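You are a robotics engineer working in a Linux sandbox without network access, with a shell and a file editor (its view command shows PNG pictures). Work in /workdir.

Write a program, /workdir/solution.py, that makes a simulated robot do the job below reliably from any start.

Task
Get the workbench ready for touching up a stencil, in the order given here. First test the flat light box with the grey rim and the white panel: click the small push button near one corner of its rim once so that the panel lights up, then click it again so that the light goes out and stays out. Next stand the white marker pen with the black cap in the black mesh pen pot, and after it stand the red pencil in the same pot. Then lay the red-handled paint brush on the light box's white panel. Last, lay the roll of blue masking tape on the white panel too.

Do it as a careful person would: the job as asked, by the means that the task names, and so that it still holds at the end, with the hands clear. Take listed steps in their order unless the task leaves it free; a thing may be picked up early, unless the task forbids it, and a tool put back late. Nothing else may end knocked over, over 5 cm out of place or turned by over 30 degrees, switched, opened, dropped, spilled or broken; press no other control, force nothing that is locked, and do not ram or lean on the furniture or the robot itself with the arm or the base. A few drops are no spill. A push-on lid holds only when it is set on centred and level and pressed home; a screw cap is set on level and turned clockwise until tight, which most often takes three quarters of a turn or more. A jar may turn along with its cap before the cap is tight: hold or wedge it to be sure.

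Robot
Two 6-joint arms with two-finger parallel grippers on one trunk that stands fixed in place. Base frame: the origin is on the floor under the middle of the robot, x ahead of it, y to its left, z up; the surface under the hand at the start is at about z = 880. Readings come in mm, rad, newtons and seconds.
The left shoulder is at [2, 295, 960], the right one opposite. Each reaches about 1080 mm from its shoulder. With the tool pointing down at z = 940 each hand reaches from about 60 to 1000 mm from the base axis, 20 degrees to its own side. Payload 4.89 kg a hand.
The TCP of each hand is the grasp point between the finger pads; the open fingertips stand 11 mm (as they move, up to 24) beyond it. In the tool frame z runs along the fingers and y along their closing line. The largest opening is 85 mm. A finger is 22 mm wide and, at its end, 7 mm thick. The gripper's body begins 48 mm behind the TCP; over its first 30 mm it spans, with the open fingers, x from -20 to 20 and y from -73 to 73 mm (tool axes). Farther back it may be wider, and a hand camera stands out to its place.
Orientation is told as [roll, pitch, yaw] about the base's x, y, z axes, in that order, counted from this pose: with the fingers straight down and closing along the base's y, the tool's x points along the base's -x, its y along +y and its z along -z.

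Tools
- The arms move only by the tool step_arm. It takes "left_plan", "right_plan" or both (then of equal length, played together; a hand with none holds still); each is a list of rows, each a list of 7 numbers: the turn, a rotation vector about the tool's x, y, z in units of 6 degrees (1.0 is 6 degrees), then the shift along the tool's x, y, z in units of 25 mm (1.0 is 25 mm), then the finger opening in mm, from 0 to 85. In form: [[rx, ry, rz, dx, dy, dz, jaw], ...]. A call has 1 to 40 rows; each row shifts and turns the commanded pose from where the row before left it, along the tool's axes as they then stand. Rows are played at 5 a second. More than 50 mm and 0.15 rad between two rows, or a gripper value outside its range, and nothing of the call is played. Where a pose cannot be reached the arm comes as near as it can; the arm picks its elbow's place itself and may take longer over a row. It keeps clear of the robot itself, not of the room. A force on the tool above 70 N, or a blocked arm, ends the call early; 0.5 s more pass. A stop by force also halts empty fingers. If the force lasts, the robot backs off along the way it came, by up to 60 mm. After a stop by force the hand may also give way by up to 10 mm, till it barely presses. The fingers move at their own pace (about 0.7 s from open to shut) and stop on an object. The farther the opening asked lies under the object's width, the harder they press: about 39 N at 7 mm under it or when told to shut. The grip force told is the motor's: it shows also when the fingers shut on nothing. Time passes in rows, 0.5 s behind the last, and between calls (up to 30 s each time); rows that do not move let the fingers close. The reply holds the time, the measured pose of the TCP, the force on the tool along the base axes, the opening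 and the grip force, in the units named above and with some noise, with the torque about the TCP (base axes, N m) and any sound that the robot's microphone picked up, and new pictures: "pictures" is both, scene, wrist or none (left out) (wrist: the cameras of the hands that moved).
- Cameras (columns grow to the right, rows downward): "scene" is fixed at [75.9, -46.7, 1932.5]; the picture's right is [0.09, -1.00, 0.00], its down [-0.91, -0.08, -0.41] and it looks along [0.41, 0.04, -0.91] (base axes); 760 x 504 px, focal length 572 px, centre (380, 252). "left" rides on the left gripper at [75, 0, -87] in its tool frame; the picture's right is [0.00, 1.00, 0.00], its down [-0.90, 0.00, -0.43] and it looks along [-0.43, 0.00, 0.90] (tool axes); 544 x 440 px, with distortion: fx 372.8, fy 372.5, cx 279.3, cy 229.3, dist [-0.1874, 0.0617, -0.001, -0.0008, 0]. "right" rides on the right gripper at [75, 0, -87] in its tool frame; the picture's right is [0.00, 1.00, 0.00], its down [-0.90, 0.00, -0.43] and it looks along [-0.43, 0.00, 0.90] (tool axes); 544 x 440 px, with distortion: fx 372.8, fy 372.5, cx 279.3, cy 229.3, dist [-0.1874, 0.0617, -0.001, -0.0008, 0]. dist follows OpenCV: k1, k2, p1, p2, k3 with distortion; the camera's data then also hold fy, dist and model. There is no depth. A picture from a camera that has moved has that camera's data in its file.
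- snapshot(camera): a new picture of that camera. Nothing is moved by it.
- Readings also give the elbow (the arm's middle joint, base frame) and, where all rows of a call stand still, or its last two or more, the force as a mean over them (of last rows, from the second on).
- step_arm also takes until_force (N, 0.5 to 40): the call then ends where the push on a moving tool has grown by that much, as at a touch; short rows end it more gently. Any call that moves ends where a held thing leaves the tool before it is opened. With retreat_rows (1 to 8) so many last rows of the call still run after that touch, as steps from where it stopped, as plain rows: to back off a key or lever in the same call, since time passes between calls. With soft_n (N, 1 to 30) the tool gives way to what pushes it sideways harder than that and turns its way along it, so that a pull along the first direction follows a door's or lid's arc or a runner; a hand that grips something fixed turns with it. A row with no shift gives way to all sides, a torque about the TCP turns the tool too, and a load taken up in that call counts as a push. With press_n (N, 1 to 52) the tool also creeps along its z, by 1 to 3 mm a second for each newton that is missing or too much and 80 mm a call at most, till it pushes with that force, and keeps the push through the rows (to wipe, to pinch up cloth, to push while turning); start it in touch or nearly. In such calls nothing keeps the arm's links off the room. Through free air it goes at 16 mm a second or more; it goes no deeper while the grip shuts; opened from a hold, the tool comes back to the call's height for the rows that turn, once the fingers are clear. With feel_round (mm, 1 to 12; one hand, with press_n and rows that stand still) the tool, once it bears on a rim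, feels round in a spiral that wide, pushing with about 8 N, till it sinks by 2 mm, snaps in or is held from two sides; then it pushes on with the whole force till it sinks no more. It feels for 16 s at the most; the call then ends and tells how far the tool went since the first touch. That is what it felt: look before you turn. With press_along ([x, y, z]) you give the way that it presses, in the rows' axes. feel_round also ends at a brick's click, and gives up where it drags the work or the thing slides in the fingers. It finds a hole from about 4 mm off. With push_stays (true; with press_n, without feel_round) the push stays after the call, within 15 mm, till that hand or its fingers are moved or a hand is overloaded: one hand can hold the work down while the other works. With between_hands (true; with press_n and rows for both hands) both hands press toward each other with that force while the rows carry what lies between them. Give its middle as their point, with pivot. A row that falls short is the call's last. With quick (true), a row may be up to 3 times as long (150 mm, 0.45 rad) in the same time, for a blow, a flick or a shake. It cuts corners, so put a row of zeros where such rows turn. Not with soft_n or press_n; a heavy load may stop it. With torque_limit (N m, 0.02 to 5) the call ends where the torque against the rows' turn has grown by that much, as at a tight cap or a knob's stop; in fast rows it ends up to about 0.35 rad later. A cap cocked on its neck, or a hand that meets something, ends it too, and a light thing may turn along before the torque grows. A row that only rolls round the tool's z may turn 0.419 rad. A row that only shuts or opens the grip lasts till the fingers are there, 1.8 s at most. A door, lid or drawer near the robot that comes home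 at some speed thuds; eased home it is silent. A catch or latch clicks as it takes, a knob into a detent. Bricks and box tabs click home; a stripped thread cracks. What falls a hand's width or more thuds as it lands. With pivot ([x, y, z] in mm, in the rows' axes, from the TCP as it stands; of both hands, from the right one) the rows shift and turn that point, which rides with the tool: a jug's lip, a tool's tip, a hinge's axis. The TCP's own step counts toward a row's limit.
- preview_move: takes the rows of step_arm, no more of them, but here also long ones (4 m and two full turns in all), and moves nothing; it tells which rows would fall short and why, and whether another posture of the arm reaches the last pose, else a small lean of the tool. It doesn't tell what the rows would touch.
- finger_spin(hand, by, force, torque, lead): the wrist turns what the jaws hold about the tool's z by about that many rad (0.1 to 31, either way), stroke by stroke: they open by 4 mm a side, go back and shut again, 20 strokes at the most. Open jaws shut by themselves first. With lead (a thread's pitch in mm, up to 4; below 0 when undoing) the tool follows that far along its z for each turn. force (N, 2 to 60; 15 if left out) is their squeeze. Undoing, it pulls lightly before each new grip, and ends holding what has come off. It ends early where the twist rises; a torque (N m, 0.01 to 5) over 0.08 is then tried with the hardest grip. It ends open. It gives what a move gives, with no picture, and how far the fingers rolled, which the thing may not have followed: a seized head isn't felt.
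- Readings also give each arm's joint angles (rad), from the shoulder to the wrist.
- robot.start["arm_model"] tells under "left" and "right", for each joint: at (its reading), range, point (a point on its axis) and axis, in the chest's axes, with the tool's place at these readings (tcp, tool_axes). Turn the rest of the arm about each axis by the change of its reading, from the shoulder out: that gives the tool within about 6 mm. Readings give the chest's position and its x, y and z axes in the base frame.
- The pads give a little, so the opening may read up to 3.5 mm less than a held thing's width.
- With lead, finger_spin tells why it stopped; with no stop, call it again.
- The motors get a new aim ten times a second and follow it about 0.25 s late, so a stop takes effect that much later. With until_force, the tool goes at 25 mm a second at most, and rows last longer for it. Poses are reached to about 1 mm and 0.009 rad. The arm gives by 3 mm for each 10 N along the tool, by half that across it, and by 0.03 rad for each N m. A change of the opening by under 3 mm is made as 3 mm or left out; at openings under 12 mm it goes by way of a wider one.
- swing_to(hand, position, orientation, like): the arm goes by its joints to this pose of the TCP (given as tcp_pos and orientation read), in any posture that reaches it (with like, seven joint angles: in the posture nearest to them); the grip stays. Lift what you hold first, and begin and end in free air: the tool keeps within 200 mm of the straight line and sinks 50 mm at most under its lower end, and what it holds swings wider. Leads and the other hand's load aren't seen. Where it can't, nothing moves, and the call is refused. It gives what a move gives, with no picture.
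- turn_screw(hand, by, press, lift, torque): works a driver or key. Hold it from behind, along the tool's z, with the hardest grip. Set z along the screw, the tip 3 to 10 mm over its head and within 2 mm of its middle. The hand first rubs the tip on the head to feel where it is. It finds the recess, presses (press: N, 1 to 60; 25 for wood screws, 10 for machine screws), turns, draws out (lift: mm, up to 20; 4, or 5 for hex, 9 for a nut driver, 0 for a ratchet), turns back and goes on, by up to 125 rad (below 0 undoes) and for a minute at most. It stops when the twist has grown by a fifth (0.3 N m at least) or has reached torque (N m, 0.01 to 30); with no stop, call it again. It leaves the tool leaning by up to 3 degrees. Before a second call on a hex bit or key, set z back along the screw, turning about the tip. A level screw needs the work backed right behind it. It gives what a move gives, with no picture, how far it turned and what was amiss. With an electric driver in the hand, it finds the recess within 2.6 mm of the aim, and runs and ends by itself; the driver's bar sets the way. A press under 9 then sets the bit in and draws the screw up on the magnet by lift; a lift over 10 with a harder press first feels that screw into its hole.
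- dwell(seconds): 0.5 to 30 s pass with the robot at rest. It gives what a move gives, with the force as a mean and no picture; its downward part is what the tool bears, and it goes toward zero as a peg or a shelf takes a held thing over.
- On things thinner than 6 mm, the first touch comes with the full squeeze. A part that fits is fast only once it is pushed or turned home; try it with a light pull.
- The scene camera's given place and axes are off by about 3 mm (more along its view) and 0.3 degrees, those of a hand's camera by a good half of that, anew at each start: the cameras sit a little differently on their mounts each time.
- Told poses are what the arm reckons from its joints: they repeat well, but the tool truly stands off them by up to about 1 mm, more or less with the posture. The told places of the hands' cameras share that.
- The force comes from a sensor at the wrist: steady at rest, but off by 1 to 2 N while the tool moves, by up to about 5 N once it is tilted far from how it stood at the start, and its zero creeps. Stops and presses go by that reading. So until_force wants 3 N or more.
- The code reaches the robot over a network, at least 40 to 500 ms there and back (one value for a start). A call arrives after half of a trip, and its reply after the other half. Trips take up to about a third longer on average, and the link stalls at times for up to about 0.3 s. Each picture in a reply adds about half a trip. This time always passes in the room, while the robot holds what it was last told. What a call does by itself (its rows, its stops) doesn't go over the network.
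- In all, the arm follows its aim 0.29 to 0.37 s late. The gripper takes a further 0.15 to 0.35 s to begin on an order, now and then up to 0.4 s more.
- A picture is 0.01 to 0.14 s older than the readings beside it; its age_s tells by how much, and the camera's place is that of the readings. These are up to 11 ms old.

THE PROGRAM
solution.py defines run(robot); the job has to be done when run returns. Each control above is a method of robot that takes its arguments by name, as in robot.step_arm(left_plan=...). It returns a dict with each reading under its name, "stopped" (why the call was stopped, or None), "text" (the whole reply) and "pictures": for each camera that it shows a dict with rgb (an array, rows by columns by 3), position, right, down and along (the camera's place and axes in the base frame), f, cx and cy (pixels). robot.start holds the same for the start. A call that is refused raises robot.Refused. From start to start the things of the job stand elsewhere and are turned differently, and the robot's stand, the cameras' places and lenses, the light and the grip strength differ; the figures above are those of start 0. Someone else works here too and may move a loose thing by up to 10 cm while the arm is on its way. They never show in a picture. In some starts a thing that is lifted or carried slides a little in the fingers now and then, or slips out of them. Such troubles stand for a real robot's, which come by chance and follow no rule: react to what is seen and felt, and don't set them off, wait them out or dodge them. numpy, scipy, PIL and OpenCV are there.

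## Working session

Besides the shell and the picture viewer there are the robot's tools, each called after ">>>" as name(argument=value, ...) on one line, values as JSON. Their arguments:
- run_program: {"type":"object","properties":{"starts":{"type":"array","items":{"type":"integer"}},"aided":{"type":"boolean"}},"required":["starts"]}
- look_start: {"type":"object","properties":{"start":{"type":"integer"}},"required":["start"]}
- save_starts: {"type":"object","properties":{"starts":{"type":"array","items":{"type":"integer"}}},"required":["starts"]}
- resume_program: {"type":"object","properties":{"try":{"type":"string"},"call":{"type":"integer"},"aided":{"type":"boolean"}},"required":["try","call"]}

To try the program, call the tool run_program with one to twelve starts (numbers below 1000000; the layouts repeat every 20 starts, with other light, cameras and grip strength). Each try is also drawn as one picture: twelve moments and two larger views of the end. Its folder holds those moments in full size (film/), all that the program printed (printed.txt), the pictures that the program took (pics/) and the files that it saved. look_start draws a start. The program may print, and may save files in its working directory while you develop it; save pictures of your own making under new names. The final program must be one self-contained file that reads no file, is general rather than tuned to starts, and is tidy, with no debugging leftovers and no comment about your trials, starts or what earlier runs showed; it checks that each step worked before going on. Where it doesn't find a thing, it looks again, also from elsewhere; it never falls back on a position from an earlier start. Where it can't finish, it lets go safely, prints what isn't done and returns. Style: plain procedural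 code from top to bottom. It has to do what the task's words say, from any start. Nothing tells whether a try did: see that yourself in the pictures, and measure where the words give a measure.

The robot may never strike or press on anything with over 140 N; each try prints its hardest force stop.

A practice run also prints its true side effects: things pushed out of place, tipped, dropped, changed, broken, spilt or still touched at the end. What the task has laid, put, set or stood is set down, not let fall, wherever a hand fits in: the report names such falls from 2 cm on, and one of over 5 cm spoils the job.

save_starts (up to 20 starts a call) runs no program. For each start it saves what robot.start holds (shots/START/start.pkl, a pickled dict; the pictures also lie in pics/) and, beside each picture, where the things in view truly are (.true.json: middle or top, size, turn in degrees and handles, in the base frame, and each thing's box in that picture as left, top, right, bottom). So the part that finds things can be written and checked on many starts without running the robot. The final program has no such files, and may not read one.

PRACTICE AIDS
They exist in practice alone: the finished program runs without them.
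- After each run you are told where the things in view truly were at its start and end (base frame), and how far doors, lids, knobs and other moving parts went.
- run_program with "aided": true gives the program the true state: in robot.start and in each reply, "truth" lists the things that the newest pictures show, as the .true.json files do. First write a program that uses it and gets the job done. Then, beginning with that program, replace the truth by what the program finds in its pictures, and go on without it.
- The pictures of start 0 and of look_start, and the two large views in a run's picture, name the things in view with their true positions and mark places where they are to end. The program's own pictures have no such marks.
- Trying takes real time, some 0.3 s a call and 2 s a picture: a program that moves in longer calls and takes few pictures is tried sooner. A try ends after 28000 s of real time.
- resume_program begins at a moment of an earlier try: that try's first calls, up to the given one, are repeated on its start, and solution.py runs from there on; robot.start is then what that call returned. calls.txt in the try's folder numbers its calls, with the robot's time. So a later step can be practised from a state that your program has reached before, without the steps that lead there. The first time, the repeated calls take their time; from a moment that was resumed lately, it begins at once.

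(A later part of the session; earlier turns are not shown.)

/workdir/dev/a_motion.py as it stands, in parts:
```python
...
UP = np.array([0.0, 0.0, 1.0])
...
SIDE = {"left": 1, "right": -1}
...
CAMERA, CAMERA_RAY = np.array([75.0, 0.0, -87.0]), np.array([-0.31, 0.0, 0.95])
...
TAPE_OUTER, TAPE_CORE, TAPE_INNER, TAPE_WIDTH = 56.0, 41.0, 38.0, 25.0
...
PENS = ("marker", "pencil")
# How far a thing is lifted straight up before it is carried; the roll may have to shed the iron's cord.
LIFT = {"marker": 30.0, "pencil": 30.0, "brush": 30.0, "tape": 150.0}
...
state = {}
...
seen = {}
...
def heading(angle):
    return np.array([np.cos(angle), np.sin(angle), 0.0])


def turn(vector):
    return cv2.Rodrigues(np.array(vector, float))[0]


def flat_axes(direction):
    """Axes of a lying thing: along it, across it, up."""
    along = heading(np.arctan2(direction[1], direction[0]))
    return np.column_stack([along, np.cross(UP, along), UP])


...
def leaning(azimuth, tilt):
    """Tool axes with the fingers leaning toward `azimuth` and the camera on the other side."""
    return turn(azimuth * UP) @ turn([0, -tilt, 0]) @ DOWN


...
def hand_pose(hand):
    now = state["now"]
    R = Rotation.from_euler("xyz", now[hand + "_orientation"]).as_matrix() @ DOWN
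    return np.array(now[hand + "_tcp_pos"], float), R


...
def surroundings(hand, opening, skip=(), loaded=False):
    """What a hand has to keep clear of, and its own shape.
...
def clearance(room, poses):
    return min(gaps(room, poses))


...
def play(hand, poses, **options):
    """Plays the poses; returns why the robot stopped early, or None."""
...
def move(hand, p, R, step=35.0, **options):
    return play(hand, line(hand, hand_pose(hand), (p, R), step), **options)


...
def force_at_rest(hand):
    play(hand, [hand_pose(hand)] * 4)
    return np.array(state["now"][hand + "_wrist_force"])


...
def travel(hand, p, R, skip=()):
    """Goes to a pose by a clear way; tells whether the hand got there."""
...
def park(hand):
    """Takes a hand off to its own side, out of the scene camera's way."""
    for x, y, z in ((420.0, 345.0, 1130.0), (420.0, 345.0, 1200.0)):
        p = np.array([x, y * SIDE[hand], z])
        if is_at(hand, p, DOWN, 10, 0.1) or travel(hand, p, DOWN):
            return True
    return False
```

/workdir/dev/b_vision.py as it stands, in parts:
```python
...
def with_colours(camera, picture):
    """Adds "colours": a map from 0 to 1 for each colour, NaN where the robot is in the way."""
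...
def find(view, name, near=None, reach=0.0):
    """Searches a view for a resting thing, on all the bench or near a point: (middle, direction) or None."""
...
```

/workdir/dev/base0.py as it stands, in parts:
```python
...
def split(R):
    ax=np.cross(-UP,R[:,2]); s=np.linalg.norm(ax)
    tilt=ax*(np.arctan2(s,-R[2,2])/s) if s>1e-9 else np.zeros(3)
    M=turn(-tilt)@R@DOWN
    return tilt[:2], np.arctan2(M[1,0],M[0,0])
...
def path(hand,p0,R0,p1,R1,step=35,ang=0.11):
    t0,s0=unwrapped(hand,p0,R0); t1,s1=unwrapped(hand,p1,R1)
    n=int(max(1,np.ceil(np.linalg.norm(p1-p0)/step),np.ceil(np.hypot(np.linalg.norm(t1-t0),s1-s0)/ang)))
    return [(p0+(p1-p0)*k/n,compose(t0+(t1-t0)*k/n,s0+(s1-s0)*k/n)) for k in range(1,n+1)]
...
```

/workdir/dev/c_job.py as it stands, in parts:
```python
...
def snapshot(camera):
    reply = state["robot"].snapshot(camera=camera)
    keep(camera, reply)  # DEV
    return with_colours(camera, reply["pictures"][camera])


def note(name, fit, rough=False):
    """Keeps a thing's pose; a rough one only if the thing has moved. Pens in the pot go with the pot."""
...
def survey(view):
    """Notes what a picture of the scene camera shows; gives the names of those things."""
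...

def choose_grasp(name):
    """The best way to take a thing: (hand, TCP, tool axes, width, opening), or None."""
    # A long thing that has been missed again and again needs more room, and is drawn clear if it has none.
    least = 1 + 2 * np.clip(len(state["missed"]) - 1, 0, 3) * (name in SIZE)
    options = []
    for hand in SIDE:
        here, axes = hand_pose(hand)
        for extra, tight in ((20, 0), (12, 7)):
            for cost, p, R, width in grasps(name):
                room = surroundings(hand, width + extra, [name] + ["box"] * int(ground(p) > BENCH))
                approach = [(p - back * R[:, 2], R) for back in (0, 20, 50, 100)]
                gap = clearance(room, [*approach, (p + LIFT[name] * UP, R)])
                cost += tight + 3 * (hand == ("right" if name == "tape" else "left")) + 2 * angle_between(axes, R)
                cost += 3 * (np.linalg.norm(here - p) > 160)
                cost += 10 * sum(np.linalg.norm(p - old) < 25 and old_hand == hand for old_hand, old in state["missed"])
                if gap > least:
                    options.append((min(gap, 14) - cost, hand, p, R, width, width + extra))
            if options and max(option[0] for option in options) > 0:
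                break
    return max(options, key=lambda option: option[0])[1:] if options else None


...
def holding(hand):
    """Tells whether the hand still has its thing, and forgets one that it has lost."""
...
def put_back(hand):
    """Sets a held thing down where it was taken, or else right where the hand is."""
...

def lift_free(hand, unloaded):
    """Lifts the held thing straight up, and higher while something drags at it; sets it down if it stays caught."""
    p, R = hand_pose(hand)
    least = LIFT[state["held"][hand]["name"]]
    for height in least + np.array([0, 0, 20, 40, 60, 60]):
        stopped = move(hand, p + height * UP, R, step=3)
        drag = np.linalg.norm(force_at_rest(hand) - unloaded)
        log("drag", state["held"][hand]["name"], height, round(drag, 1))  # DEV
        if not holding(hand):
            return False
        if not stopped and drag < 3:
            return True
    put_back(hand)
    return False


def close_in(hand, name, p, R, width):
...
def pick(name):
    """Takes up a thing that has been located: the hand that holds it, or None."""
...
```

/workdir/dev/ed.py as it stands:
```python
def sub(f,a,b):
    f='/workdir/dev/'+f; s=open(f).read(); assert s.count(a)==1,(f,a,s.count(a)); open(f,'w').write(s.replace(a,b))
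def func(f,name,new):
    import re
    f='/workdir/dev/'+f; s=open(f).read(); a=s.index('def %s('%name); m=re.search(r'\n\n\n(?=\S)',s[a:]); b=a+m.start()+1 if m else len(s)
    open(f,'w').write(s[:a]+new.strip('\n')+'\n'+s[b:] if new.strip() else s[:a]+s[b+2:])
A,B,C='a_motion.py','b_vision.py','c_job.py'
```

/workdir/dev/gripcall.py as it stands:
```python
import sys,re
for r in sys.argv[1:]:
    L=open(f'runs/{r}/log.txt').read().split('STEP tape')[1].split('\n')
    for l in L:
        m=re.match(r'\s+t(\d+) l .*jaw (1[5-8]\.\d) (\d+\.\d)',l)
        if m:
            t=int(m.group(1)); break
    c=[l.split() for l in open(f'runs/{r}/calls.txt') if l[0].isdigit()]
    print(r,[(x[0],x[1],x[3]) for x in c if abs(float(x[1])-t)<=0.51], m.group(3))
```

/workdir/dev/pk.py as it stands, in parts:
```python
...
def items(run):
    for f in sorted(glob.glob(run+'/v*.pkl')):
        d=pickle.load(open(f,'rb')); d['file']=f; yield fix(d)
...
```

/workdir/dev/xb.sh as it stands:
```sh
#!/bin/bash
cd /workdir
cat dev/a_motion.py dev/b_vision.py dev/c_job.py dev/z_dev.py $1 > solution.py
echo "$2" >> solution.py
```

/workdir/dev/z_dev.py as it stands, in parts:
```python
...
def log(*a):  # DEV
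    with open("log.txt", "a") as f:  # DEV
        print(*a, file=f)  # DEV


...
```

```bash
cd /workdir && python3 - <<'E'
import sys; sys.path.insert(0,'dev')
from ed import *
sub(A,'''# How far a thing is lifted straight up before it is carried; the roll may have to shed the iron's cord.''',
'''# Where the cord leaves the iron, in the iron's own axes.
CORD_OUTLET = np.array([-140.0, 0.0, 63.0])
# How far a thing is lifted before it is carried; the roll may have to shed the iron's cord.''')
sub(C,'''def choose_grasp(name):''','''def rise(name, height):
    """The shift that lifts a thing by this height.

    The roll swings round the cord's outlet at first, so that a cord that sticks in it is neither rammed nor pulled.
    """
    if name != "tape" or "iron" not in seen:
        return height * UP
    away = seen["tape"][0] - seen["iron"][0] - flat_axes(seen["iron"][1]) @ CORD_OUTLET
    span = abs(np.linalg.norm(away[:2]) - TAPE_OUTER)
    swing = np.sqrt(span ** 2 + max(height * (-2 * away[2] - height), 0)) - span
    return height * UP + swing * flat_axes(away)[:, 0]


def choose_grasp(name):''')
sub(C,'''                gap = clearance(room, [*approach, (p + LIFT[name] * UP, R)])
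''','''                gap = clearance(room, approach + [(p + lift, R) for lift in lifts])
''')
sub(C,'''    options = []
    for hand in SIDE:
        here, axes = hand_pose(hand)
''','''    lifts, options = [rise(name, height) for height in range(30, int(LIFT[name]) + 1, 30)], []
    for hand in SIDE:
        here, axes = hand_pose(hand)
''')
func(C,'lift_free','''
def lift_free(hand, unloaded):
    """Lifts the held thing, and higher while something drags at it; sets it down if it stays caught."""
    (p, R), name = hand_pose(hand), state["held"][hand]["name"]
    for goal in LIFT[name] + np.array([0, 0, 20, 40, 60, 60]):
        heights = [*np.arange(hand_pose(hand)[0][2] - p[2], goal, STEP)[1:], goal]
        stopped = play(hand, [(p + rise(name, height), R) for height in heights])
        drag = np.linalg.norm(force_at_rest(hand) - unloaded)
        log("drag", name, goal, round(drag, 1))  # DEV
        if not holding(hand):
            return False
        if not stopped and drag < 3:
            return True
    put_back(hand)
    return False
''')
E
cat > dev/x_tapeonly.py <<'E'


def run(robot):
    seen.clear()
    state.update({"robot": robot, "now": robot.start, "jaw": dict.fromkeys(SIDE, 85.0), "held": dict.fromkeys(SIDE),
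                  "tint": dict.fromkeys(["scene", *SIDE], np.ones(3)), "standing": set(), "missed": [], "ruled out": {}})
    box = find(with_colours("scene", robot.start["pictures"]["scene"]), "box")
    if box:
        note("box", box)
    for hand in SIDE:
        park(hand)
    for _ in range(WAIT):
        state["now"] = robot.dwell(seconds=30)
    survey(snapshot("scene"))
    before = state["T"]["iron"]["centre"]
    hand = pick("tape")
    reply = robot.snapshot(camera="scene")
    if hand:
        park(hand)
    snapshot("scene")
    print("RESULT", hand, "iron moved", np.subtract(state["T"]["iron"]["centre"], before), open("log.txt").read().count("drag tape"), [l[-60:] for l in open("log.txt") if "its limit" in l])
    log("RESULT", hand, np.subtract(state["T"]["iron"]["centre"], before))
E
sed -n 1,12p runs/023_start114/calls.txt; python3 dev/gripcall.py 023_start114 020_start102
```

```text
1 3.0 s step_arm
2 4.7 s step_arm
3 4.8 s snapshot
4 10.4 s snapshot
5 24.1 s step_arm
6 24.1 s snapshot
7 27.6 s step_arm
8 31.6 s step_arm
9 33.7 s step_arm
10 34.7 s step_arm
11 34.8 s snapshot
12 38.2 s step_arm
023_start114 [('101', '241.5', 'step_arm')] 29.8
020_start102 [('92', '252.3', 'step_arm')] 44.2
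```

```bash
cd /workdir && cat > dev/x_lift4.py <<'E'


def run(robot):
    seen.clear()
    state.update({"robot": robot, "now": robot.start, "jaw": {"left": 0.0, "right": 85.0}, "held": dict.fromkeys(SIDE),
                  "tint": dict.fromkeys(["scene", *SIDE], np.ones(3)), "standing": set(), "missed": [], "ruled out": {}})
    p, R = hand_pose("left")
    cases = [((228, 151, 901), (505, 185)), ((275, 199, 904), (555, 235)), ((324, 258, 906), (605, 285))]
    tape, iron = min(cases, key=lambda c: np.linalg.norm(np.subtract(c[0], p + [0, 45, 0])))
    seen["tape"], seen["iron"] = (np.array(tape, float), UP), (np.array([*iron, 898.]), heading(0))
    if DELAY:
        robot.dwell(seconds=DELAY)
    heights = [*np.arange(0, 150, STEP)[1:], 150]
    for k in range(0, len(heights), 40):
        stop = play("left", [(p + (rise("tape", h) if ARC else h * UP), R) for h in heights[k:k + 40]])
        print(hand_pose("left")[0].round(), state["now"]["left_wrist_force"], (stop or "")[:90])
        if stop:
            break
    print(force_at_rest("left"))
    T = {t["name"]: t for t in robot.snapshot(camera="scene").get("truth") or []}
    print(iron, T.get("iron", {}).get("centre"), T.get("iron cord", {}).get("corners", [])[:2])
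E
dev/xb.sh dev/x_lift4.py 'STEP=2; ARC=True; DELAY=0'
```

```text
(no output)
```

>>> resume_program(try="032_start403", call=100, aided=true)

```text
start 403: the program ran to its end; ended at 264 s after 4 calls; force stops 0; side effects: masking tape is still touched; picture: runs/037_start403/film.png
truly, at the start (base frame, mm): light box power button middle [820.0, 105.0, 902.0], slid to -0.0 (shut 0.0, open 2.0); black marker middle [448.0, 55.0, 888.0], turned 90.0 degrees; pen pot middle [348.0, 144.0, 929.0], turned -98.0 degrees; pencil middle [420.0, -180.0, 884.0], turned 90.0 degrees; paint brush middle [347.0, -91.0, 888.0], turned -81.0 degrees; light box top top [671.0, -60.0, 902.0], turned 90.0 degrees; masking tape middle [324.0, 258.0, 906.0], turned 73.0 degrees; marker cap middle [498.0, 55.0, 888.0], turned 90.0 degrees; light box middle [680.0, -60.0, 891.0], turned 90.0 degrees; iron heat dial middle [590.0, 285.0, 967.0], turned to 0.0 degrees (shut 0.0, open 270.0)
truly, at the end (base frame, mm): light box power button middle [820.0, 105.0, 902.0], slid to -0.0 (shut 0.0, open 2.0); black marker middle [362.0, 154.0, 945.0], turned 26.0 degrees; pen pot middle [347.0, 147.0, 929.0], turned -98.0 degrees; pencil middle [358.0, 134.0, 955.0], turned 157.0 degrees; paint brush middle [620.0, -101.0, 910.0], turned -90.0 degrees; light box top top [671.0, -60.0, 902.0], turned 90.0 degrees; masking tape middle [322.0, 258.0, 1055.0], turned 73.0 degrees; marker cap middle [378.0, 157.0, 993.0], turned 26.0 degrees; iron heat dial middle [590.0, 285.0, 967.0], turned to 0.0 degrees (shut 0.0, open 270.0); mixing cup middle [395.0, 500.0, 928.0], turned 90.0 degrees; stirring stick middle [320.0, 500.0, 882.0], turned 90.0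 degrees; spare black shirt panel middle [579.0, -485.0, 880.0], its own corners [[843.0, -686.0, 880.0], [848.0, -288.0, 880.0], [314.0, -313.0, 880.0], [314.0, -650.0, 880.0]], 100% lying open; iron middle [605.0, 286.0, 964.0], turned 180.0 degrees; iron cord middle [597.0, 334.0, 904.0]; ceramic iron rest middle [605.0, 285.0, 884.0], turned 90.0 degrees; kitchen scale tare button middle [339.0, 625.0, 899.0], slid to -0.0 (shut 0.0, open 2.0)
truly, parts that move: light box power button slides from 0 (shut) to 2 (open) mm: -0 at the start, -0 to -0 on the way, -0 at the end; iron heat dial turns from 0 (shut) to 270 (open) degrees: 0 at the start, 0 to 0 on the way, 0 at the end; kitchen scale tare button slides from 0 (shut) to 2 (open) mm: -0 at the start, -0 to -0 on the way, -0 at the end
[276. 221. 995.] [-0.6, 1.0, -0.1] 
[ 288.  224. 1063.] [-0.4, 0.3, -0.5] 
[-0.5  0.3 -0.7]
(605, 285) [605.0, 286.0, 964.0] [[340.0, 362.0, 883.0], [320.0, 294.0, 901.0]]
```

>>> resume_program(try="023_start114", call=101, aided=true)

```text
start 114: the program ran to its end; ended at 260 s after 4 calls; force stops 0; side effects: masking tape is still touched; picture: runs/038_start114/film.png
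truly, at the start (base frame, mm): light box power button middle [720.0, 5.0, 902.0], slid to -0.0 (shut 0.0, open 2.0); black marker middle [348.0, -45.0, 888.0], turned 90.0 degrees; pen pot middle [330.0, 60.0, 929.0], turned 90.0 degrees; pencil middle [346.0, -189.0, 884.0], turned 105.0 degrees; paint brush middle [243.0, -216.0, 888.0], turned 110.0 degrees; light box top top [571.0, -160.0, 902.0], turned 90.0 degrees; masking tape middle [227.0, 151.0, 904.0], turned 77.0 degrees; iron heat dial middle [490.0, 185.0, 967.0], turned to 0.0 degrees (shut 0.0, open 270.0); iron middle [505.0, 185.0, 964.0], turned 180.0 degrees; light box middle [580.0, -160.0, 891.0], turned 90.0 degrees; iron cord middle [519.0, 243.0, 901.0]; ceramic iron rest middle [505.0, 185.0, 884.0], turned 90.0 degrees; iron plug middle [788.0, 160.0, 1060.0], turned -90.0 degrees; marker cap middle [398.0, -45.0, 888.0], turned 90.0 degrees; heat gun switch middle [559.0, 394.0, 932.0], slid to -0.0 (shut 0.0, open 12.0); mixing cup middle [295.0, 400.0, 928.0], turned 90.0 degrees
truly, at the end (base frame, mm): light box power button middle [720.0, 5.0, 902.0], slid to -0.0 (shut 0.0, open 2.0); black marker middle [345.0, 59.0, 945.0], turned 4.0 degrees; pen pot middle [330.0, 60.0, 929.0], turned 90.0 degrees; pencil middle [345.0, 70.0, 956.0], turned -177.0 degrees; paint brush middle [526.0, -210.0, 910.0], turned 90.0 degrees; light box top top [571.0, -160.0, 902.0], turned 90.0 degrees; masking tape middle [225.0, 148.0, 1055.0], turned 75.0 degrees; marker cap middle [362.0, 57.0, 993.0], turned 4.0 degrees; iron heat dial middle [492.0, 187.0, 967.0], turned to 0.0 degrees (shut 0.0, open 270.0); iron middle [506.0, 187.0, 964.0], turned 179.0 degrees; mixing cup middle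 [295.0, 400.0, 928.0], turned 90.0 degrees; light box middle [580.0, -160.0, 891.0], turned 90.0 degrees; ceramic iron rest middle [505.0, 185.0, 884.0], turned 90.0 degrees; iron cord middle [504.0, 234.0, 903.0]; stirring stick middle [220.0, 400.0, 882.0], turned 90.0 degrees; spare black shirt panel middle [479.0, -585.0, 880.0], its own corners [[743.0, -786.0, 880.0], [748.0, -388.0, 880.0], [214.0, -413.0, 880.0], [214.0, -750.0, 880.0]], 100% lying open
truly, parts that move: light box power button slides from 0 (shut) to 2 (open) mm: -0 at the start, -0 to 2 on the way, -0 at the end; iron heat dial turns from 0 (shut) to 270 (open) degrees: 0 at the start, 0 to 0 on the way, 0 at the end; heat gun switch slides from 0 (shut) to 12 (open) mm: -0 at the start, -0 to -0 on the way, -0 at the end; kitchen scale tare button slides from 0 (shut) to 2 (open) mm: -0 at the start, -0 to -0 on the way, -0 at the end
[211.  96. 988.] [3.1, 2.0, -2.0] 
[ 226.  100. 1058.] [0.6, 1.6, -0.9] 
[ 0.7  1.8 -1.1]
(505, 185) [506.0, 187.0, 964.0] [[250.0, 260.0, 884.0], [233.0, 185.0, 898.0]]
```

>>> resume_program(try="020_start102", call=92, aided=true)

```text
start 102: the program ran to its end; ended at 271 s after 4 calls; force stops 0; side effects: masking tape is still touched; picture: runs/039_start102/film.png
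truly, at the start (base frame, mm): light box power button middle [770.0, 55.0, 902.0], slid to -0.0 (shut 0.0, open 2.0); black marker middle [398.0, 5.0, 888.0], turned 90.0 degrees; pen pot middle [400.0, 90.0, 929.0], turned -21.0 degrees; pencil middle [397.0, -223.0, 884.0], turned 84.0 degrees; paint brush middle [280.0, -37.0, 888.0], turned 98.0 degrees; light box top top [621.0, -110.0, 902.0], turned 90.0 degrees; masking tape middle [277.0, 201.0, 903.0], turned 77.0 degrees; iron heat dial middle [540.0, 235.0, 967.0], turned to 0.0 degrees (shut 0.0, open 270.0); iron middle [555.0, 235.0, 964.0], turned 180.0 degrees; funnel middle [725.0, 210.0, 1492.0], turned -90.0 degrees; marker cap middle [448.0, 5.0, 888.0], turned 90.0 degrees; ceramic iron rest middle [555.0, 235.0, 884.0], turned 90.0 degrees; iron cord middle [569.0, 293.0, 901.0]; light box middle [630.0, -110.0, 891.0], turned 90.0 degrees; iron plug middle [838.0, 210.0, 1060.0], turned -90.0 degrees; mixing cup middle [345.0, 450.0, 928.0], turned 90.0 degrees
truly, at the end (base frame, mm): light box power button middle [770.0, 55.0, 902.0], slid to -0.0 (shut 0.0, open 2.0); black marker middle [415.0, 84.0, 945.0], turned 0.0 degrees; pen pot middle [400.0, 90.0, 929.0], turned -21.0 degrees; pencil middle [416.0, 96.0, 955.0], turned 174.0 degrees; paint brush middle [576.0, -159.0, 910.0], turned 92.0 degrees; light box top top [621.0, -110.0, 902.0], turned 90.0 degrees; masking tape middle [275.0, 199.0, 1054.0], turned 73.0 degrees; marker cap middle [431.0, 78.0, 993.0], turned 0.0 degrees; iron heat dial middle [510.0, 233.0, 967.0], turned to 0.0 degrees (shut 0.0, open 270.0); iron middle [525.0, 236.0, 964.0], turned -172.0 degrees; mixing cup middle [345.0, 450.0, 928.0],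 turned 90.0 degrees; spare black shirt panel middle [529.0, -535.0, 880.0], its own corners [[793.0, -736.0, 880.0], [798.0, -338.0, 880.0], [264.0, -363.0, 880.0], [264.0, -700.0, 880.0]], 100% lying open; iron cord middle [550.0, 271.0, 902.0]; ceramic iron rest middle [555.0, 235.0, 884.0], turned 90.0 degrees; stirring stick middle [270.0, 450.0, 882.0], turned 90.0 degrees; light box middle [630.0, -110.0, 891.0], turned 90.0 degrees
truly, parts that move: light box power button slides from 0 (shut) to 2 (open) mm: -0 at the start, -0 to 2 on the way, -0 at the end; iron heat dial turns from 0 (shut) to 270 (open) degrees: 0 at the start, 0 to 0 on the way, 0 at the end; heat gun switch slides from 0 (shut) to 12 (open) mm: -0 at the start, -0 to -0 on the way, -0 at the end; kitchen scale tare button slides from 0 (shut) to 2 (open) mm: -0 at the start, -0 to -0 on the way, -0 at the end
[261. 146. 990.] [0.0, -0.2, -1.3] 
[ 275.  151. 1058.] [-0.5, -0.4, -1.2] 
[-0.6 -0.5 -1.4]
(555, 235) [525.0, 236.0, 964.0] [[264.0, 248.0, 883.0], [281.0, 188.0, 908.0]]
```

```bash
cd /workdir && cat > dev/x_lift5.py <<'E'


def run(robot):
    seen.clear()
    state.update({"robot": robot, "now": robot.start, "jaw": {"left": 0.0, "right": 85.0}, "held": dict.fromkeys(SIDE),
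                  "tint": dict.fromkeys(["scene", *SIDE], np.ones(3)), "standing": set(), "missed": [], "ruled out": {}})
    p, R = hand_pose("left")
    cases = [((228, 151, 901), (505, 185), (330, 60)), ((275, 199, 904), (555, 235), (400, 90)), ((324, 258, 906), (605, 285), (348, 144))]
    tape, iron, pot = min(cases, key=lambda c: np.linalg.norm(np.subtract(c[0], p + [0, 45, 0])))
    seen["tape"], seen["iron"] = (np.array(tape, float), UP), (np.array([*iron, 898.]), heading(0))
    seen["box"] = (np.array([iron[0] + 75., iron[1] - 345, 902]), heading(0))
    seen["pot"] = (np.array([*pot, 880.]), heading(0))
    best = None
    room = surroundings("right", 85)
    for tilt in (65, 55, 45) if WATCH else ():
        for az in (80, 70, 60, 45, 30):
            for spin in (np.pi, 0):
                for dist in (240, 280, 340):
                    Rw = leaning(np.radians(az), np.radians(tilt)) @ turn([0, 0, spin])
                    pw = seen["tape"][0] + [60, 0, 15] - Rw @ CAMERA - dist * Rw @ CAMERA_RAY
                    if best is None and clearance(room, [(pw, Rw)]) > 10 and travel("right", pw, Rw):
                        best = (tilt, az, spin, dist)
    print(best)

    def tell():
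        T = {t["name"]: t for t in robot.snapshot(camera="right" if WATCH else "scene").get("truth") or []}
        print((hand_pose("left")[0] - p).round(), state["now"]["left_wrist_force"], T.get("iron", {}).get("centre"), T.get("iron heat dial", {}).get("centre"), T.get("masking tape", {}).get("centre"), T.get("iron cord", {}).get("corners", [])[:2])
    tell()
    for h in HEIGHTS:
        stop = move("left", p + h * UP + ARC * (rise("tape", h) - h * UP), R, step=STEP)
        if stop:
            print(stop[:100])
        tell()
E
dev/xb.sh dev/x_lift5.py 'STEP=1.5; ARC=1; WATCH=True; HEIGHTS=[4,8,12,16,20,26,34,44,56,70,90]'
```

```text
(no output)
```

>>> resume_program(try="020_start102", call=92, aided=true)

```text
start 102: the program ran to its end; ended at 288 s after 24 calls; force stops 0; side effects: masking tape is still touched; picture: runs/040_start102/film.png
truly, at the start (base frame, mm): light box power button middle [770.0, 55.0, 902.0], slid to -0.0 (shut 0.0, open 2.0); black marker middle [398.0, 5.0, 888.0], turned 90.0 degrees; pen pot middle [400.0, 90.0, 929.0], turned -21.0 degrees; pencil middle [397.0, -223.0, 884.0], turned 84.0 degrees; paint brush middle [280.0, -37.0, 888.0], turned 98.0 degrees; light box top top [621.0, -110.0, 902.0], turned 90.0 degrees; masking tape middle [277.0, 201.0, 903.0], turned 77.0 degrees; iron heat dial middle [540.0, 235.0, 967.0], turned to 0.0 degrees (shut 0.0, open 270.0); iron middle [555.0, 235.0, 964.0], turned 180.0 degrees; funnel middle [725.0, 210.0, 1492.0], turned -90.0 degrees; marker cap middle [448.0, 5.0, 888.0], turned 90.0 degrees; ceramic iron rest middle [555.0, 235.0, 884.0], turned 90.0 degrees; iron cord middle [569.0, 293.0, 901.0]; light box middle [630.0,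 -110.0, 891.0], turned 90.0 degrees; iron plug middle [838.0, 210.0, 1060.0], turned -90.0 degrees; mixing cup middle [345.0, 450.0, 928.0], turned 90.0 degrees
truly, at the end (base frame, mm): light box power button middle [770.0, 55.0, 902.0], slid to -0.0 (shut 0.0, open 2.0); black marker middle [415.0, 84.0, 945.0], turned 0.0 degrees; pen pot middle [400.0, 90.0, 929.0], turned -21.0 degrees; pencil middle [416.0, 96.0, 955.0], turned 174.0 degrees; paint brush middle [576.0, -159.0, 910.0], turned 92.0 degrees; light box top top [621.0, -110.0, 902.0], turned 90.0 degrees; masking tape middle [265.0, 194.0, 995.0], turned 73.0 degrees; marker cap middle [431.0, 78.0, 993.0], turned 0.0 degrees; iron heat dial middle [537.0, 238.0, 967.0], turned to 0.0 degrees (shut 0.0, open 270.0); iron middle [552.0, 239.0, 964.0], turned 180.0 degrees; mixing cup middle [345.0, 450.0, 928.0], turned 90.0 degrees; ceramic iron rest middle [555.0, 235.0, 884.0], turned 90.0 degrees; stirring stick middle [270.0, 450.0, 882.0], turned 90.0 degrees; iron cord middle [553.0, 281.0, 903.0]; light box middle [630.0, -110.0, 891.0], turned 90.0 degrees; kitchen scale tare button middle [289.0, 575.0, 899.0], slid to -0.0 (shut 0.0, open 2.0)
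truly, parts that move: light box power button slides from 0 (shut) to 2 (open) mm: -0 at the start, -0 to -0 on the way, -0 at the end; iron heat dial turns from 0 (shut) to 270 (open) degrees: 0 at the start, 0 to 0 on the way, 0 at the end; kitchen scale tare button slides from 0 (shut) to 2 (open) mm: -0 at the start, -0 to -0 on the way, -0 at the end
(65, 80, 3.141592653589793, 340)
[0. 0. 0.] [3.8, 1.5, 0.5] [559.0, 240.0, 964.0] [544.0, 241.0, 967.0] [276.0, 198.0, 906.0] [[314.0, 299.0, 883.0], [292.0, 231.0, 891.0]]
[-2. -0.  4.] [3.2, 1.5, -0.2] [558.0, 240.0, 964.0] [543.0, 241.0, 967.0] [274.0, 197.0, 910.0] [[313.0, 297.0, 883.0], [290.0, 230.0, 894.0]]
[-4. -1.  8.] [3.4, 1.3, -0.5] [558.0, 240.0, 964.0] [543.0, 241.0, 967.0] [272.0, 197.0, 914.0] [[312.0, 295.0, 883.0], [289.0, 229.0, 897.0]]
[-6. -0. 13.] [4.3, 9.4, 3.8] [557.0, 240.0, 964.0] [542.0, 240.0, 967.0] [269.0, 198.0, 920.0] [[304.0, 292.0, 885.0], [285.0, 227.0, 904.0]]
[-7. -2. 17.] [8.0, 9.5, 4.9] [557.0, 240.0, 964.0] [542.0, 240.0, 967.0] [269.0, 196.0, 923.0] [[303.0, 286.0, 887.0], [285.0, 222.0, 911.0]]
[-9. -2. 20.] [9.3, 11.3, 4.1] [557.0, 240.0, 964.0] [542.0, 240.0, 967.0] [266.0, 196.0, 926.0] [[301.0, 284.0, 888.0], [282.0, 221.0, 915.0]]
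[-11.  -3.  26.] [11.6, 10.3, 4.0] [557.0, 240.0, 964.0] [542.0, 240.0, 967.0] [266.0, 195.0, 932.0] [[300.0, 282.0, 889.0], [282.0, 219.0, 918.0]]
[-16.  -6.  32.] [2.3, 0.4, -1.5] [554.0, 239.0, 964.0] [539.0, 239.0, 967.0] [260.0, 192.0, 937.0] [[295.0, 278.0, 889.0], [277.0, 215.0, 919.0]]
[-16.  -4.  44.] [1.2, 2.6, -0.8] [554.0, 239.0, 964.0] [539.0, 239.0, 967.0] [260.0, 194.0, 950.0] [[289.0, 279.0, 900.0], [270.0, 222.0, 928.0]]
[-16.  -4.  56.] [1.4, 2.4, -0.5] [554.0, 239.0, 964.0] [539.0, 239.0, 967.0] [260.0, 194.0, 962.0] [[290.0, 281.0, 909.0], [276.0, 219.0, 940.0]]
[-16.  -4.  70.] [-0.6, -0.1, -1.3] [552.0, 239.0, 964.0] [537.0, 238.0, 967.0] [260.0, 194.0, 976.0] [[299.0, 305.0, 883.0], [282.0, 230.0, 896.0]]
[-11.  -4.  89.] [-0.2, -0.2, -1.4] [552.0, 239.0, 964.0] [537.0, 238.0, 967.0] [265.0, 194.0, 995.0] [[299.0, 305.0, 883.0], [282.0, 230.0, 896.0]]
```

```bash
cd /workdir && python3 - <<'E'
import cv2,numpy as np,glob
fs=sorted(glob.glob('runs/040_start102/pics/*_right.png'))
ims=[]
for f in fs:
    im=cv2.imread(f)[40:300,110:440]; im=cv2.resize(im,(460,362),interpolation=cv2.INTER_CUBIC); cv2.putText(im,f.split('/')[-1][:-4],(5,20),0,0.7,(0,255,255),2); ims.append(im)
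while len(ims)%4: ims.append(ims[0]*0)
cv2.imwrite('/tmp/a.png',np.vstack([np.hstack(ims[i:i+4]) for i in range(0,len(ims),4)]))
E
```

```text
(no output)
```

View /tmp/a.png

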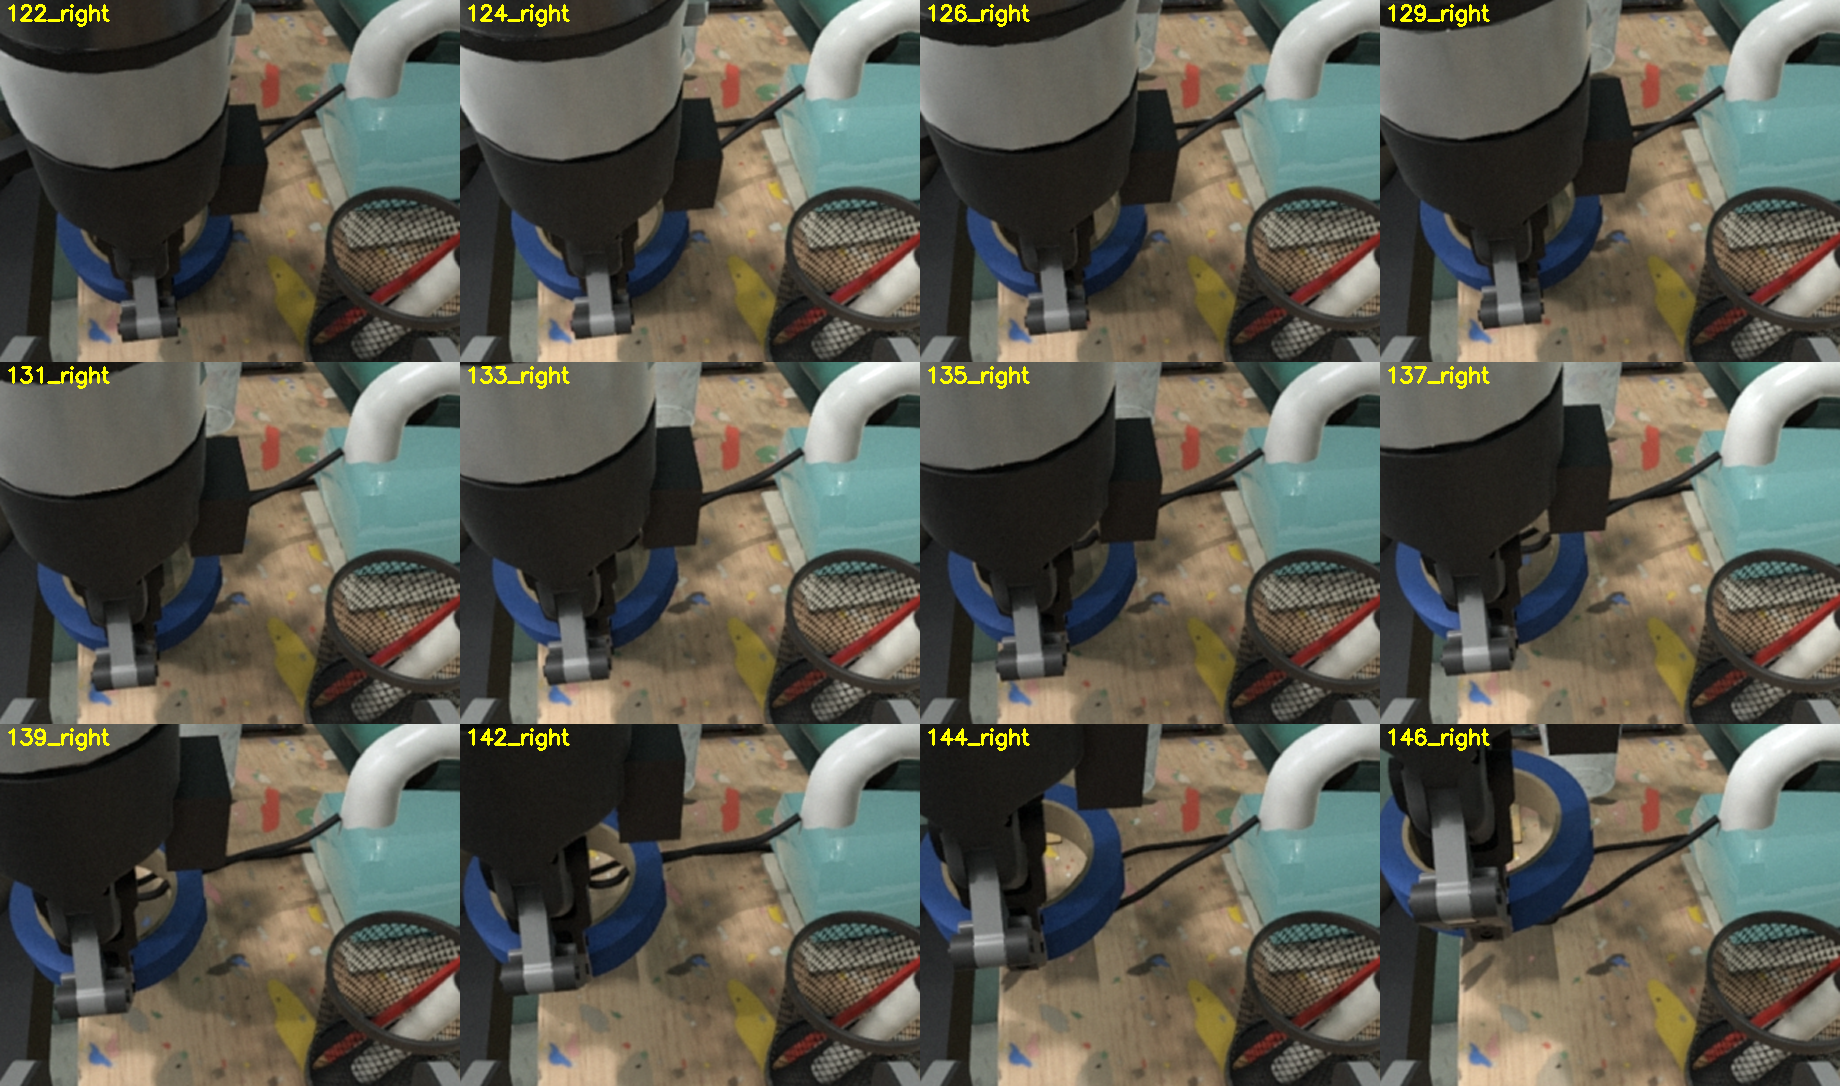

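```bash
cd /workdir && cat > dev/ironmove.py <<'E'
import cv2,numpy as np,json,glob,sys,re
import importlib.util
spec=importlib.util.spec_from_file_location('s','dev/final_v4.py'); s=importlib.util.module_from_spec(spec); spec.loader.exec_module(s)
def load(f):
    j=json.load(open(f[:-4]+'.json')); p={k:np.array(v) if isinstance(v,list) else v for k,v in j.items()}
    p['rgb']=cv2.imread(f)[:,:,::-1].copy(); return p
s.whole_arm=lambda h: np.array([[0,0,5000.,1]])
for run in sys.argv[1:]:
  out=[]
  for d in sorted(glob.glob(f'runs/{run}_*')):
    fs=sorted(f for f in glob.glob(d+'/pics/*_scene.png'))
    if len(fs)<5: continue
    s.seen.clear(); s.state.update(tint={'scene':np.ones(3)})
    v0=s.with_colours('scene',load(fs[2])); v1=s.with_colours('scene',load(fs[-1]))
    a=s.find(v0,'iron'); t=s.find(v0,'tape')
    b=a and s.find(v1,'iron',a[0],80)
    if a and b:
        rel=(t[0]-a[0])[:2].round() if t else None
        dv=(b[0]-a[0])[:2]
        out.append('%s:%s%s'%(d[-3:],dv.round().astype(int),'*' if np.linalg.norm(dv)>5 else ''))
    else: out.append(d[-3:]+':?')
  print(run,' '.join(out),flush=True)
E
timeout 560 python3 dev/ironmove.py 013 014 016 020 022 023 027 028 029 032
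```

```text
013 
014 
016 
020 100:[0 0] 101:[-3  0] 102:[ 24 -50]* 103:[11  6]* 104:[0 1] 105:[3 2] 106:[1 1] 107:[3 7]* 108:[3 2] 109:[-1  1]
022 100:[0 0] 102:[0 0] 110:[2 0] 111:[ 0 -6]* 112:[2 2] 113:[2 2] 114:[-1 -2] 115:[0 1]
023 114:[0 0] 116:[0 0] 117:[0 2] 118:[1 1] 119:[1 0] 120:[1 1] 121:[1 0] 122:[0 0] 123:[7 4]* 124:[1 1]
027 300:[0 1] 301:[ 1 -1] 302:[4 2] 303:? 304:[1 2] 305:[-1  2] 306:[ 1 -1] 307:[2 0] 308:[-2  2] 309:[3 0]
028 130:[0 0] 131:[25  1]* 132:[3 2] 133:[1 1] 134:[1 0] 135:[2 1] 136:[3 0] 137:[1 1] 138:[1 0] 139:[4 2]
029 310:[4 1] 311:[1 0] 312:[0 0] 313:[1 0] 314:[1 1] 315:[1 0] 316:[0 0] 317:[3 4]* 318:[0 0] 319:[2 1]
032 400:[1 0] 401:[2 2] 402:[1 1] 403:? 404:[0 0] 405:[1 1] 406:[3 2] 407:[2 4] 408:[2 1] 409:[1 0]
```

```bash
cd /workdir && python3 - <<'E'
import glob
for r in '020_start103 020_start107 022_start111 023_start123 028_start131 027_start303 029_start317 032_start407 032_start403 028_start139 027_start302'.split():
    c=[l.split() for l in open(f'runs/{r}/calls.txt') if l[0].isdigit()]
    t=[float(x[1]) for x in c]
    print(r,[(c[i][0],c[i-2][3][:4],round(t[i]-t[i-1],1),round(t[i+1]-t[i],1)) for i in range(60,len(c)-1) if 8.4<t[i+1]-t[i]<9.3 and c[i-2][3]=='snapshot'])
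E
cat > dev/x_lift4.py <<'E'


def run(robot):
    seen.clear()
    state.update({"robot": robot, "now": robot.start, "jaw": {"left": 0.0, "right": 85.0}, "held": dict.fromkeys(SIDE),
                  "tint": dict.fromkeys(["scene", *SIDE], np.ones(3)), "standing": set(), "missed": [], "ruled out": {}})
    p, R = hand_pose("left")
    T = {t["name"]: t for t in robot.snapshot(camera="left").get("truth") or []}
    tape = np.array(T["masking tape"]["centre"], float)
    iron = np.round((tape[:2] + [280, 28] - [5, 35]) / 50) * 50 + [5, 35]
    seen["tape"], seen["iron"] = (tape, UP), (np.array([*iron, 898.]), heading(0))
    if DELAY:
        robot.dwell(seconds=DELAY)
    heights = [*np.arange(0, 150, STEP)[1:], 150]
    out = []
    for k in range(0, len(heights), 40):
        stop = play("left", [(p + h * UP + ARC * (rise("tape", h) - h * UP), R) for h in heights[k:k + 40]])
        out += [state["now"]["left_wrist_force"], (stop or "")[:90]]
        if stop:
            break
    force = force_at_rest("left")
    T = {t["name"]: t for t in robot.snapshot(camera="scene").get("truth") or []}
    print("RESULT", STEP, ARC, "iron", np.subtract(T.get("iron", {}).get("centre", [0, 0])[:2], iron), "cord z", [c[2] for c in T.get("iron cord", {}).get("corners", [])[:2]], force, out)
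E
dev/xb.sh dev/x_lift4.py 'STEP=2; ARC=1; DELAY=0'; grep -n -A14 "STEP tape" runs/028_start131/log.txt | tail -3 | cut -c1-150;  grep "scene iron" runs/028_start131/log.txt | tail -3
```

```text
020_start103 [('115', 'snap', 2.2, 8.8)]
020_start107 [('111', 'snap', 2.1, 8.8)]
022_start111 [('101', 'snap', 2.4, 8.9)]
023_start123 [('104', 'snap', 2.5, 9.0)]
028_start131 [('117', 'snap', 2.0, 8.7)]
027_start303 [('99', 'snap', 2.4, 8.7)]
029_start317 [('110', 'snap', 2.5, 8.9)]
032_start407 [('102', 'snap', 2.3, 8.7)]
032_start403 [('100', 'snap', 2.2, 8.8), ('129', 'snap', 2.2, 8.8), ('153', 'snap', 0.2, 8.4), ('161', 'snap', 2.5, 8.8)]
028_start139 [('104', 'snap', 2.3, 8.8)]
027_start302 [('97', 'snap', 2.4, 8.8)]
227-    see scene box  (0.64, 1.0) ([673.0, -51.0, 902.0], [1.0, -0.01, 0.0]) ERR [-7.  9.  0.] tilt None/90
228-    see scene iron  (0.85, 0.39) ([576.0, 289.0, 898.0], [1.0, -0.04, 0.0]) ERR [-29.   4.] tilt 0/90
229-    see scene pot  (0.75, 1.0) ([426.0, 168.0, 880.0], [1.0, 0.0, 0.0]) ERR [-4.  6.] tilt 0/90
    see scene iron  (0.85, 0.39) ([576.0, 289.0, 898.0], [1.0, -0.04, 0.0]) ERR [-29.   4.] tilt 0/90
    see scene iron  (0.74, 0.68) ([597.0, 287.0, 898.0], [1.0, -0.03, 0.0]) ERR [-8.  2.] tilt 0/90
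    see scene iron  (0.73, 0.5) ([576.0, 289.0, 898.0], [1.0, -0.05, 0.0]) ERR [-29.   4.] tilt 0/90
```

>>> resume_program(try="020_start103", call=115, aided=true)

```text
start 103: the program ran to its end; ended at 294 s after 5 calls; force stops 0; side effects: masking tape is still touched; picture: runs/041_start103/film.png
truly, at the start (base frame, mm): light box power button middle [820.0, 105.0, 902.0], slid to -0.0 (shut 0.0, open 2.0); black marker middle [448.0, 55.0, 888.0], turned 90.0 degrees; pen pot middle [348.0, 144.0, 929.0], turned -98.0 degrees; pencil middle [420.0, -180.0, 884.0], turned 90.0 degrees; paint brush middle [347.0, -91.0, 888.0], turned -81.0 degrees; light box top top [671.0, -60.0, 902.0], turned 90.0 degrees; masking tape middle [324.0, 258.0, 906.0], turned 73.0 degrees; iron heat dial middle [590.0, 285.0, 967.0], turned to 0.0 degrees (shut 0.0, open 270.0); iron middle [605.0, 285.0, 964.0], turned 180.0 degrees; ceramic iron rest middle [605.0, 285.0, 884.0], turned 90.0 degrees; iron cord middle [620.0, 345.0, 901.0]; marker cap middle [498.0, 55.0, 888.0], turned 90.0 degrees; funnel middle [775.0, 260.0, 1492.0], turned -90.0 degrees; iron plug middle [888.0, 260.0, 1060.0], turned -90.0 degrees; mixing cup middle [395.0, 500.0, 928.0], turned 90.0 degrees; heat gun switch middle [659.0, 494.0, 932.0], slid to -0.0 (shut 0.0, open 12.0)
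truly, at the end (base frame, mm): light box power button middle [820.0, 105.0, 902.0], slid to -0.0 (shut 0.0, open 2.0); black marker middle [363.0, 151.0, 945.0], turned 24.0 degrees; pen pot middle [348.0, 144.0, 929.0], turned -98.0 degrees; pencil middle [360.0, 129.0, 956.0], turned 166.0 degrees; paint brush middle [627.0, -100.0, 910.0], turned -89.0 degrees; light box top top [671.0, -60.0, 902.0], turned 90.0 degrees; masking tape middle [331.0, 259.0, 1053.0], turned 58.0 degrees; marker cap middle [379.0, 156.0, 993.0], turned 24.0 degrees; iron heat dial middle [594.0, 290.0, 967.0], turned to 0.0 degrees (shut 0.0, open 270.0); stirring stick middle [320.0, 500.0, 882.0], turned 90.0 degrees; spare black shirt panel middle [579.0, -485.0, 880.0], its own corners [[843.0, -686.0, 880.0], [848.0, -288.0, 880.0], [314.0, -313.0, 880.0], [314.0, -650.0, 880.0]], 100% lying open; iron middle [609.0, 291.0, 964.0], turned -176.0 degrees; iron cord middle [602.0, 329.0, 902.0]; ceramic iron rest middle [605.0, 285.0, 884.0], turned 90.0 degrees
truly, parts that move: light box power button slides from 0 (shut) to 2 (open) mm: -0 at the start, -0 to 1.4 on the way, -0 at the end; iron heat dial turns from 0 (shut) to 270 (open) degrees: 0 at the start, 0 to 0 on the way, 0 at the end; heat gun switch slides from 0 (shut) to 12 (open) mm: -0 at the start, -0 to -0 on the way, -0 at the end
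RESULT 2 1 iron [4. 6.] cord z [883.0, 898.0] [-0.4 -0.2 -1.5] [[-0.4, -0.4, -1.7], '', [-0.4, -0.1, -1.6], '']
```

>>> resume_program(try="020_start107", call=111, aided=true)

```text
start 107: the program ran to its end; ended at 291 s after 5 calls; force stops 0; side effects: masking tape is still touched; picture: runs/042_start107/film.png
truly, at the start (base frame, mm): light box power button middle [820.0, -45.0, 902.0], slid to -0.0 (shut 0.0, open 2.0); black marker middle [448.0, -95.0, 888.0], turned 90.0 degrees; pen pot middle [430.0, -25.0, 929.0], turned -97.0 degrees; pencil middle [382.0, -367.0, 884.0], turned 5.0 degrees; paint brush middle [303.0, -92.0, 888.0], turned 83.0 degrees; light box top top [671.0, -210.0, 902.0], turned 90.0 degrees; masking tape middle [324.0, 108.0, 906.0], turned 73.0 degrees; iron heat dial middle [590.0, 135.0, 967.0], turned to 0.0 degrees (shut 0.0, open 270.0); iron middle [605.0, 135.0, 964.0], turned 180.0 degrees; marker cap middle [498.0, -95.0, 888.0], turned 90.0 degrees; mixing cup middle [395.0, 350.0, 928.0], turned 90.0 degrees; light box middle [680.0, -210.0, 891.0], turned 90.0 degrees
truly, at the end (base frame, mm): light box power button middle [820.0, -45.0, 902.0], slid to -0.0 (shut 0.0, open 2.0); black marker middle [447.0, -25.0, 945.0], turned -33.0 degrees; pen pot middle [430.0, -25.0, 929.0], turned -97.0 degrees; pencil middle [414.0, -25.0, 955.0], turned -24.0 degrees; paint brush middle [628.0, -265.0, 910.0], turned 90.0 degrees; light box top top [671.0, -210.0, 902.0], turned 90.0 degrees; masking tape middle [324.0, 109.0, 1053.0], turned 73.0 degrees; marker cap middle [463.0, -30.0, 993.0], turned -33.0 degrees; iron heat dial middle [590.0, 137.0, 967.0], turned to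 0.0 degrees (shut 0.0, open 270.0); mixing cup middle [395.0, 350.0, 928.0], turned 90.0 degrees; iron middle [605.0, 137.0, 964.0], turned 179.0 degrees; ceramic iron rest middle [605.0, 135.0, 884.0], turned 90.0 degrees; iron cord middle [605.0, 189.0, 904.0]; light box middle [680.0, -210.0, 891.0], turned 90.0 degrees; spare black shirt panel middle [579.0, -635.0, 880.0], its own corners [[843.0, -836.0, 880.0], [848.0, -438.0, 880.0], [314.0, -463.0, 880.0], [314.0, -800.0, 880.0]], 100% lying open
truly, parts that move: light box power button slides from 0 (shut) to 2 (open) mm: -0 at the start, -0 to 1.6 on the way, -0 at the end; iron heat dial turns from 0 (shut) to 270 (open) degrees: 0 at the start, 0 to 0 on the way, 0 at the end; kitchen scale tare button slides from 0 (shut) to 2 (open) mm: -0 at the start, -0 to -0 on the way, -0 at the end; heat gun switch slides from 0 (shut) to 12 (open) mm: -0 at the start, -0 to -0 on the way, -0 at the end
RESULT 2 1 iron [0. 2.] cord z [903.0, 1016.0] [-0.7  0.3 -0.1] [[0.2, 0.2, -1.6], '', [-0.3, 0.2, 0.1], '']
```

>>> resume_program(try="023_start123", call=104, aided=true)

```text
start 123: the program ran to its end; ended at 292 s after 5 calls; force stops 0; side effects: masking tape is still touched; picture: runs/043_start123/film.png
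truly, at the start (base frame, mm): light box power button middle [820.0, 105.0, 902.0], slid to -0.0 (shut 0.0, open 2.0); black marker middle [448.0, 55.0, 888.0], turned 90.0 degrees; pen pot middle [348.0, 144.0, 929.0], turned -98.0 degrees; pencil middle [420.0, -180.0, 884.0], turned 90.0 degrees; paint brush middle [347.0, -91.0, 888.0], turned -81.0 degrees; light box top top [671.0, -60.0, 902.0], turned 90.0 degrees; masking tape middle [324.0, 258.0, 906.0], turned 73.0 degrees; iron heat dial middle [590.0, 285.0, 967.0], turned to 0.0 degrees (shut 0.0, open 270.0); marker cap middle [498.0, 55.0, 888.0], turned 90.0 degrees
truly, at the end (base frame, mm): light box power button middle [820.0, 105.0, 902.0], slid to -0.0 (shut 0.0, open 2.0); black marker middle [365.0, 154.0, 946.0], turned 17.0 degrees; pen pot middle [348.0, 144.0, 929.0], turned -98.0 degrees; pencil middle [359.0, 133.0, 955.0], turned 147.0 degrees; paint brush middle [625.0, -105.0, 910.0], turned -90.0 degrees; light box top top [671.0, -60.0, 902.0], turned 90.0 degrees; masking tape middle [326.0, 258.0, 1052.0], turned 66.0 degrees; marker cap middle [379.0, 155.0, 994.0], turned 17.0 degrees; iron heat dial middle [593.0, 288.0, 967.0], turned to 0.0 degrees (shut 0.0, open 270.0); spare black shirt panel middle [579.0, -485.0, 880.0], its own corners [[843.0, -686.0, 880.0], [848.0, -288.0, 880.0], [314.0, -313.0, 880.0], [314.0, -650.0, 880.0]], 100% lying open; iron middle [608.0, 288.0, 964.0], turned 178.0 degrees; ceramic iron rest middle [605.0, 285.0, 884.0], turned 90.0 degrees; iron cord middle [605.0, 338.0, 901.0]
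truly, parts that move: light box power button slides from 0 (shut) to 2 (open) mm: -0 at the start, -0 to 1.4 on the way, -0 at the end; iron heat dial turns from 0 (shut) to 270 (open) degrees: 0 at the start, 0 to 0 on the way, 0 at the end; heat gun switch slides from 0 (shut) to 12 (open) mm: -0 at the start, -0 to -0 on the way, -0 at the end
RESULT 2 1 iron [3. 3.] cord z [883.0, 889.0] [-1.9 -0.2 -0.6] [[-1.2, -0.7, -0.5], '', [-1.8, -0.4, -0.7], '']
```

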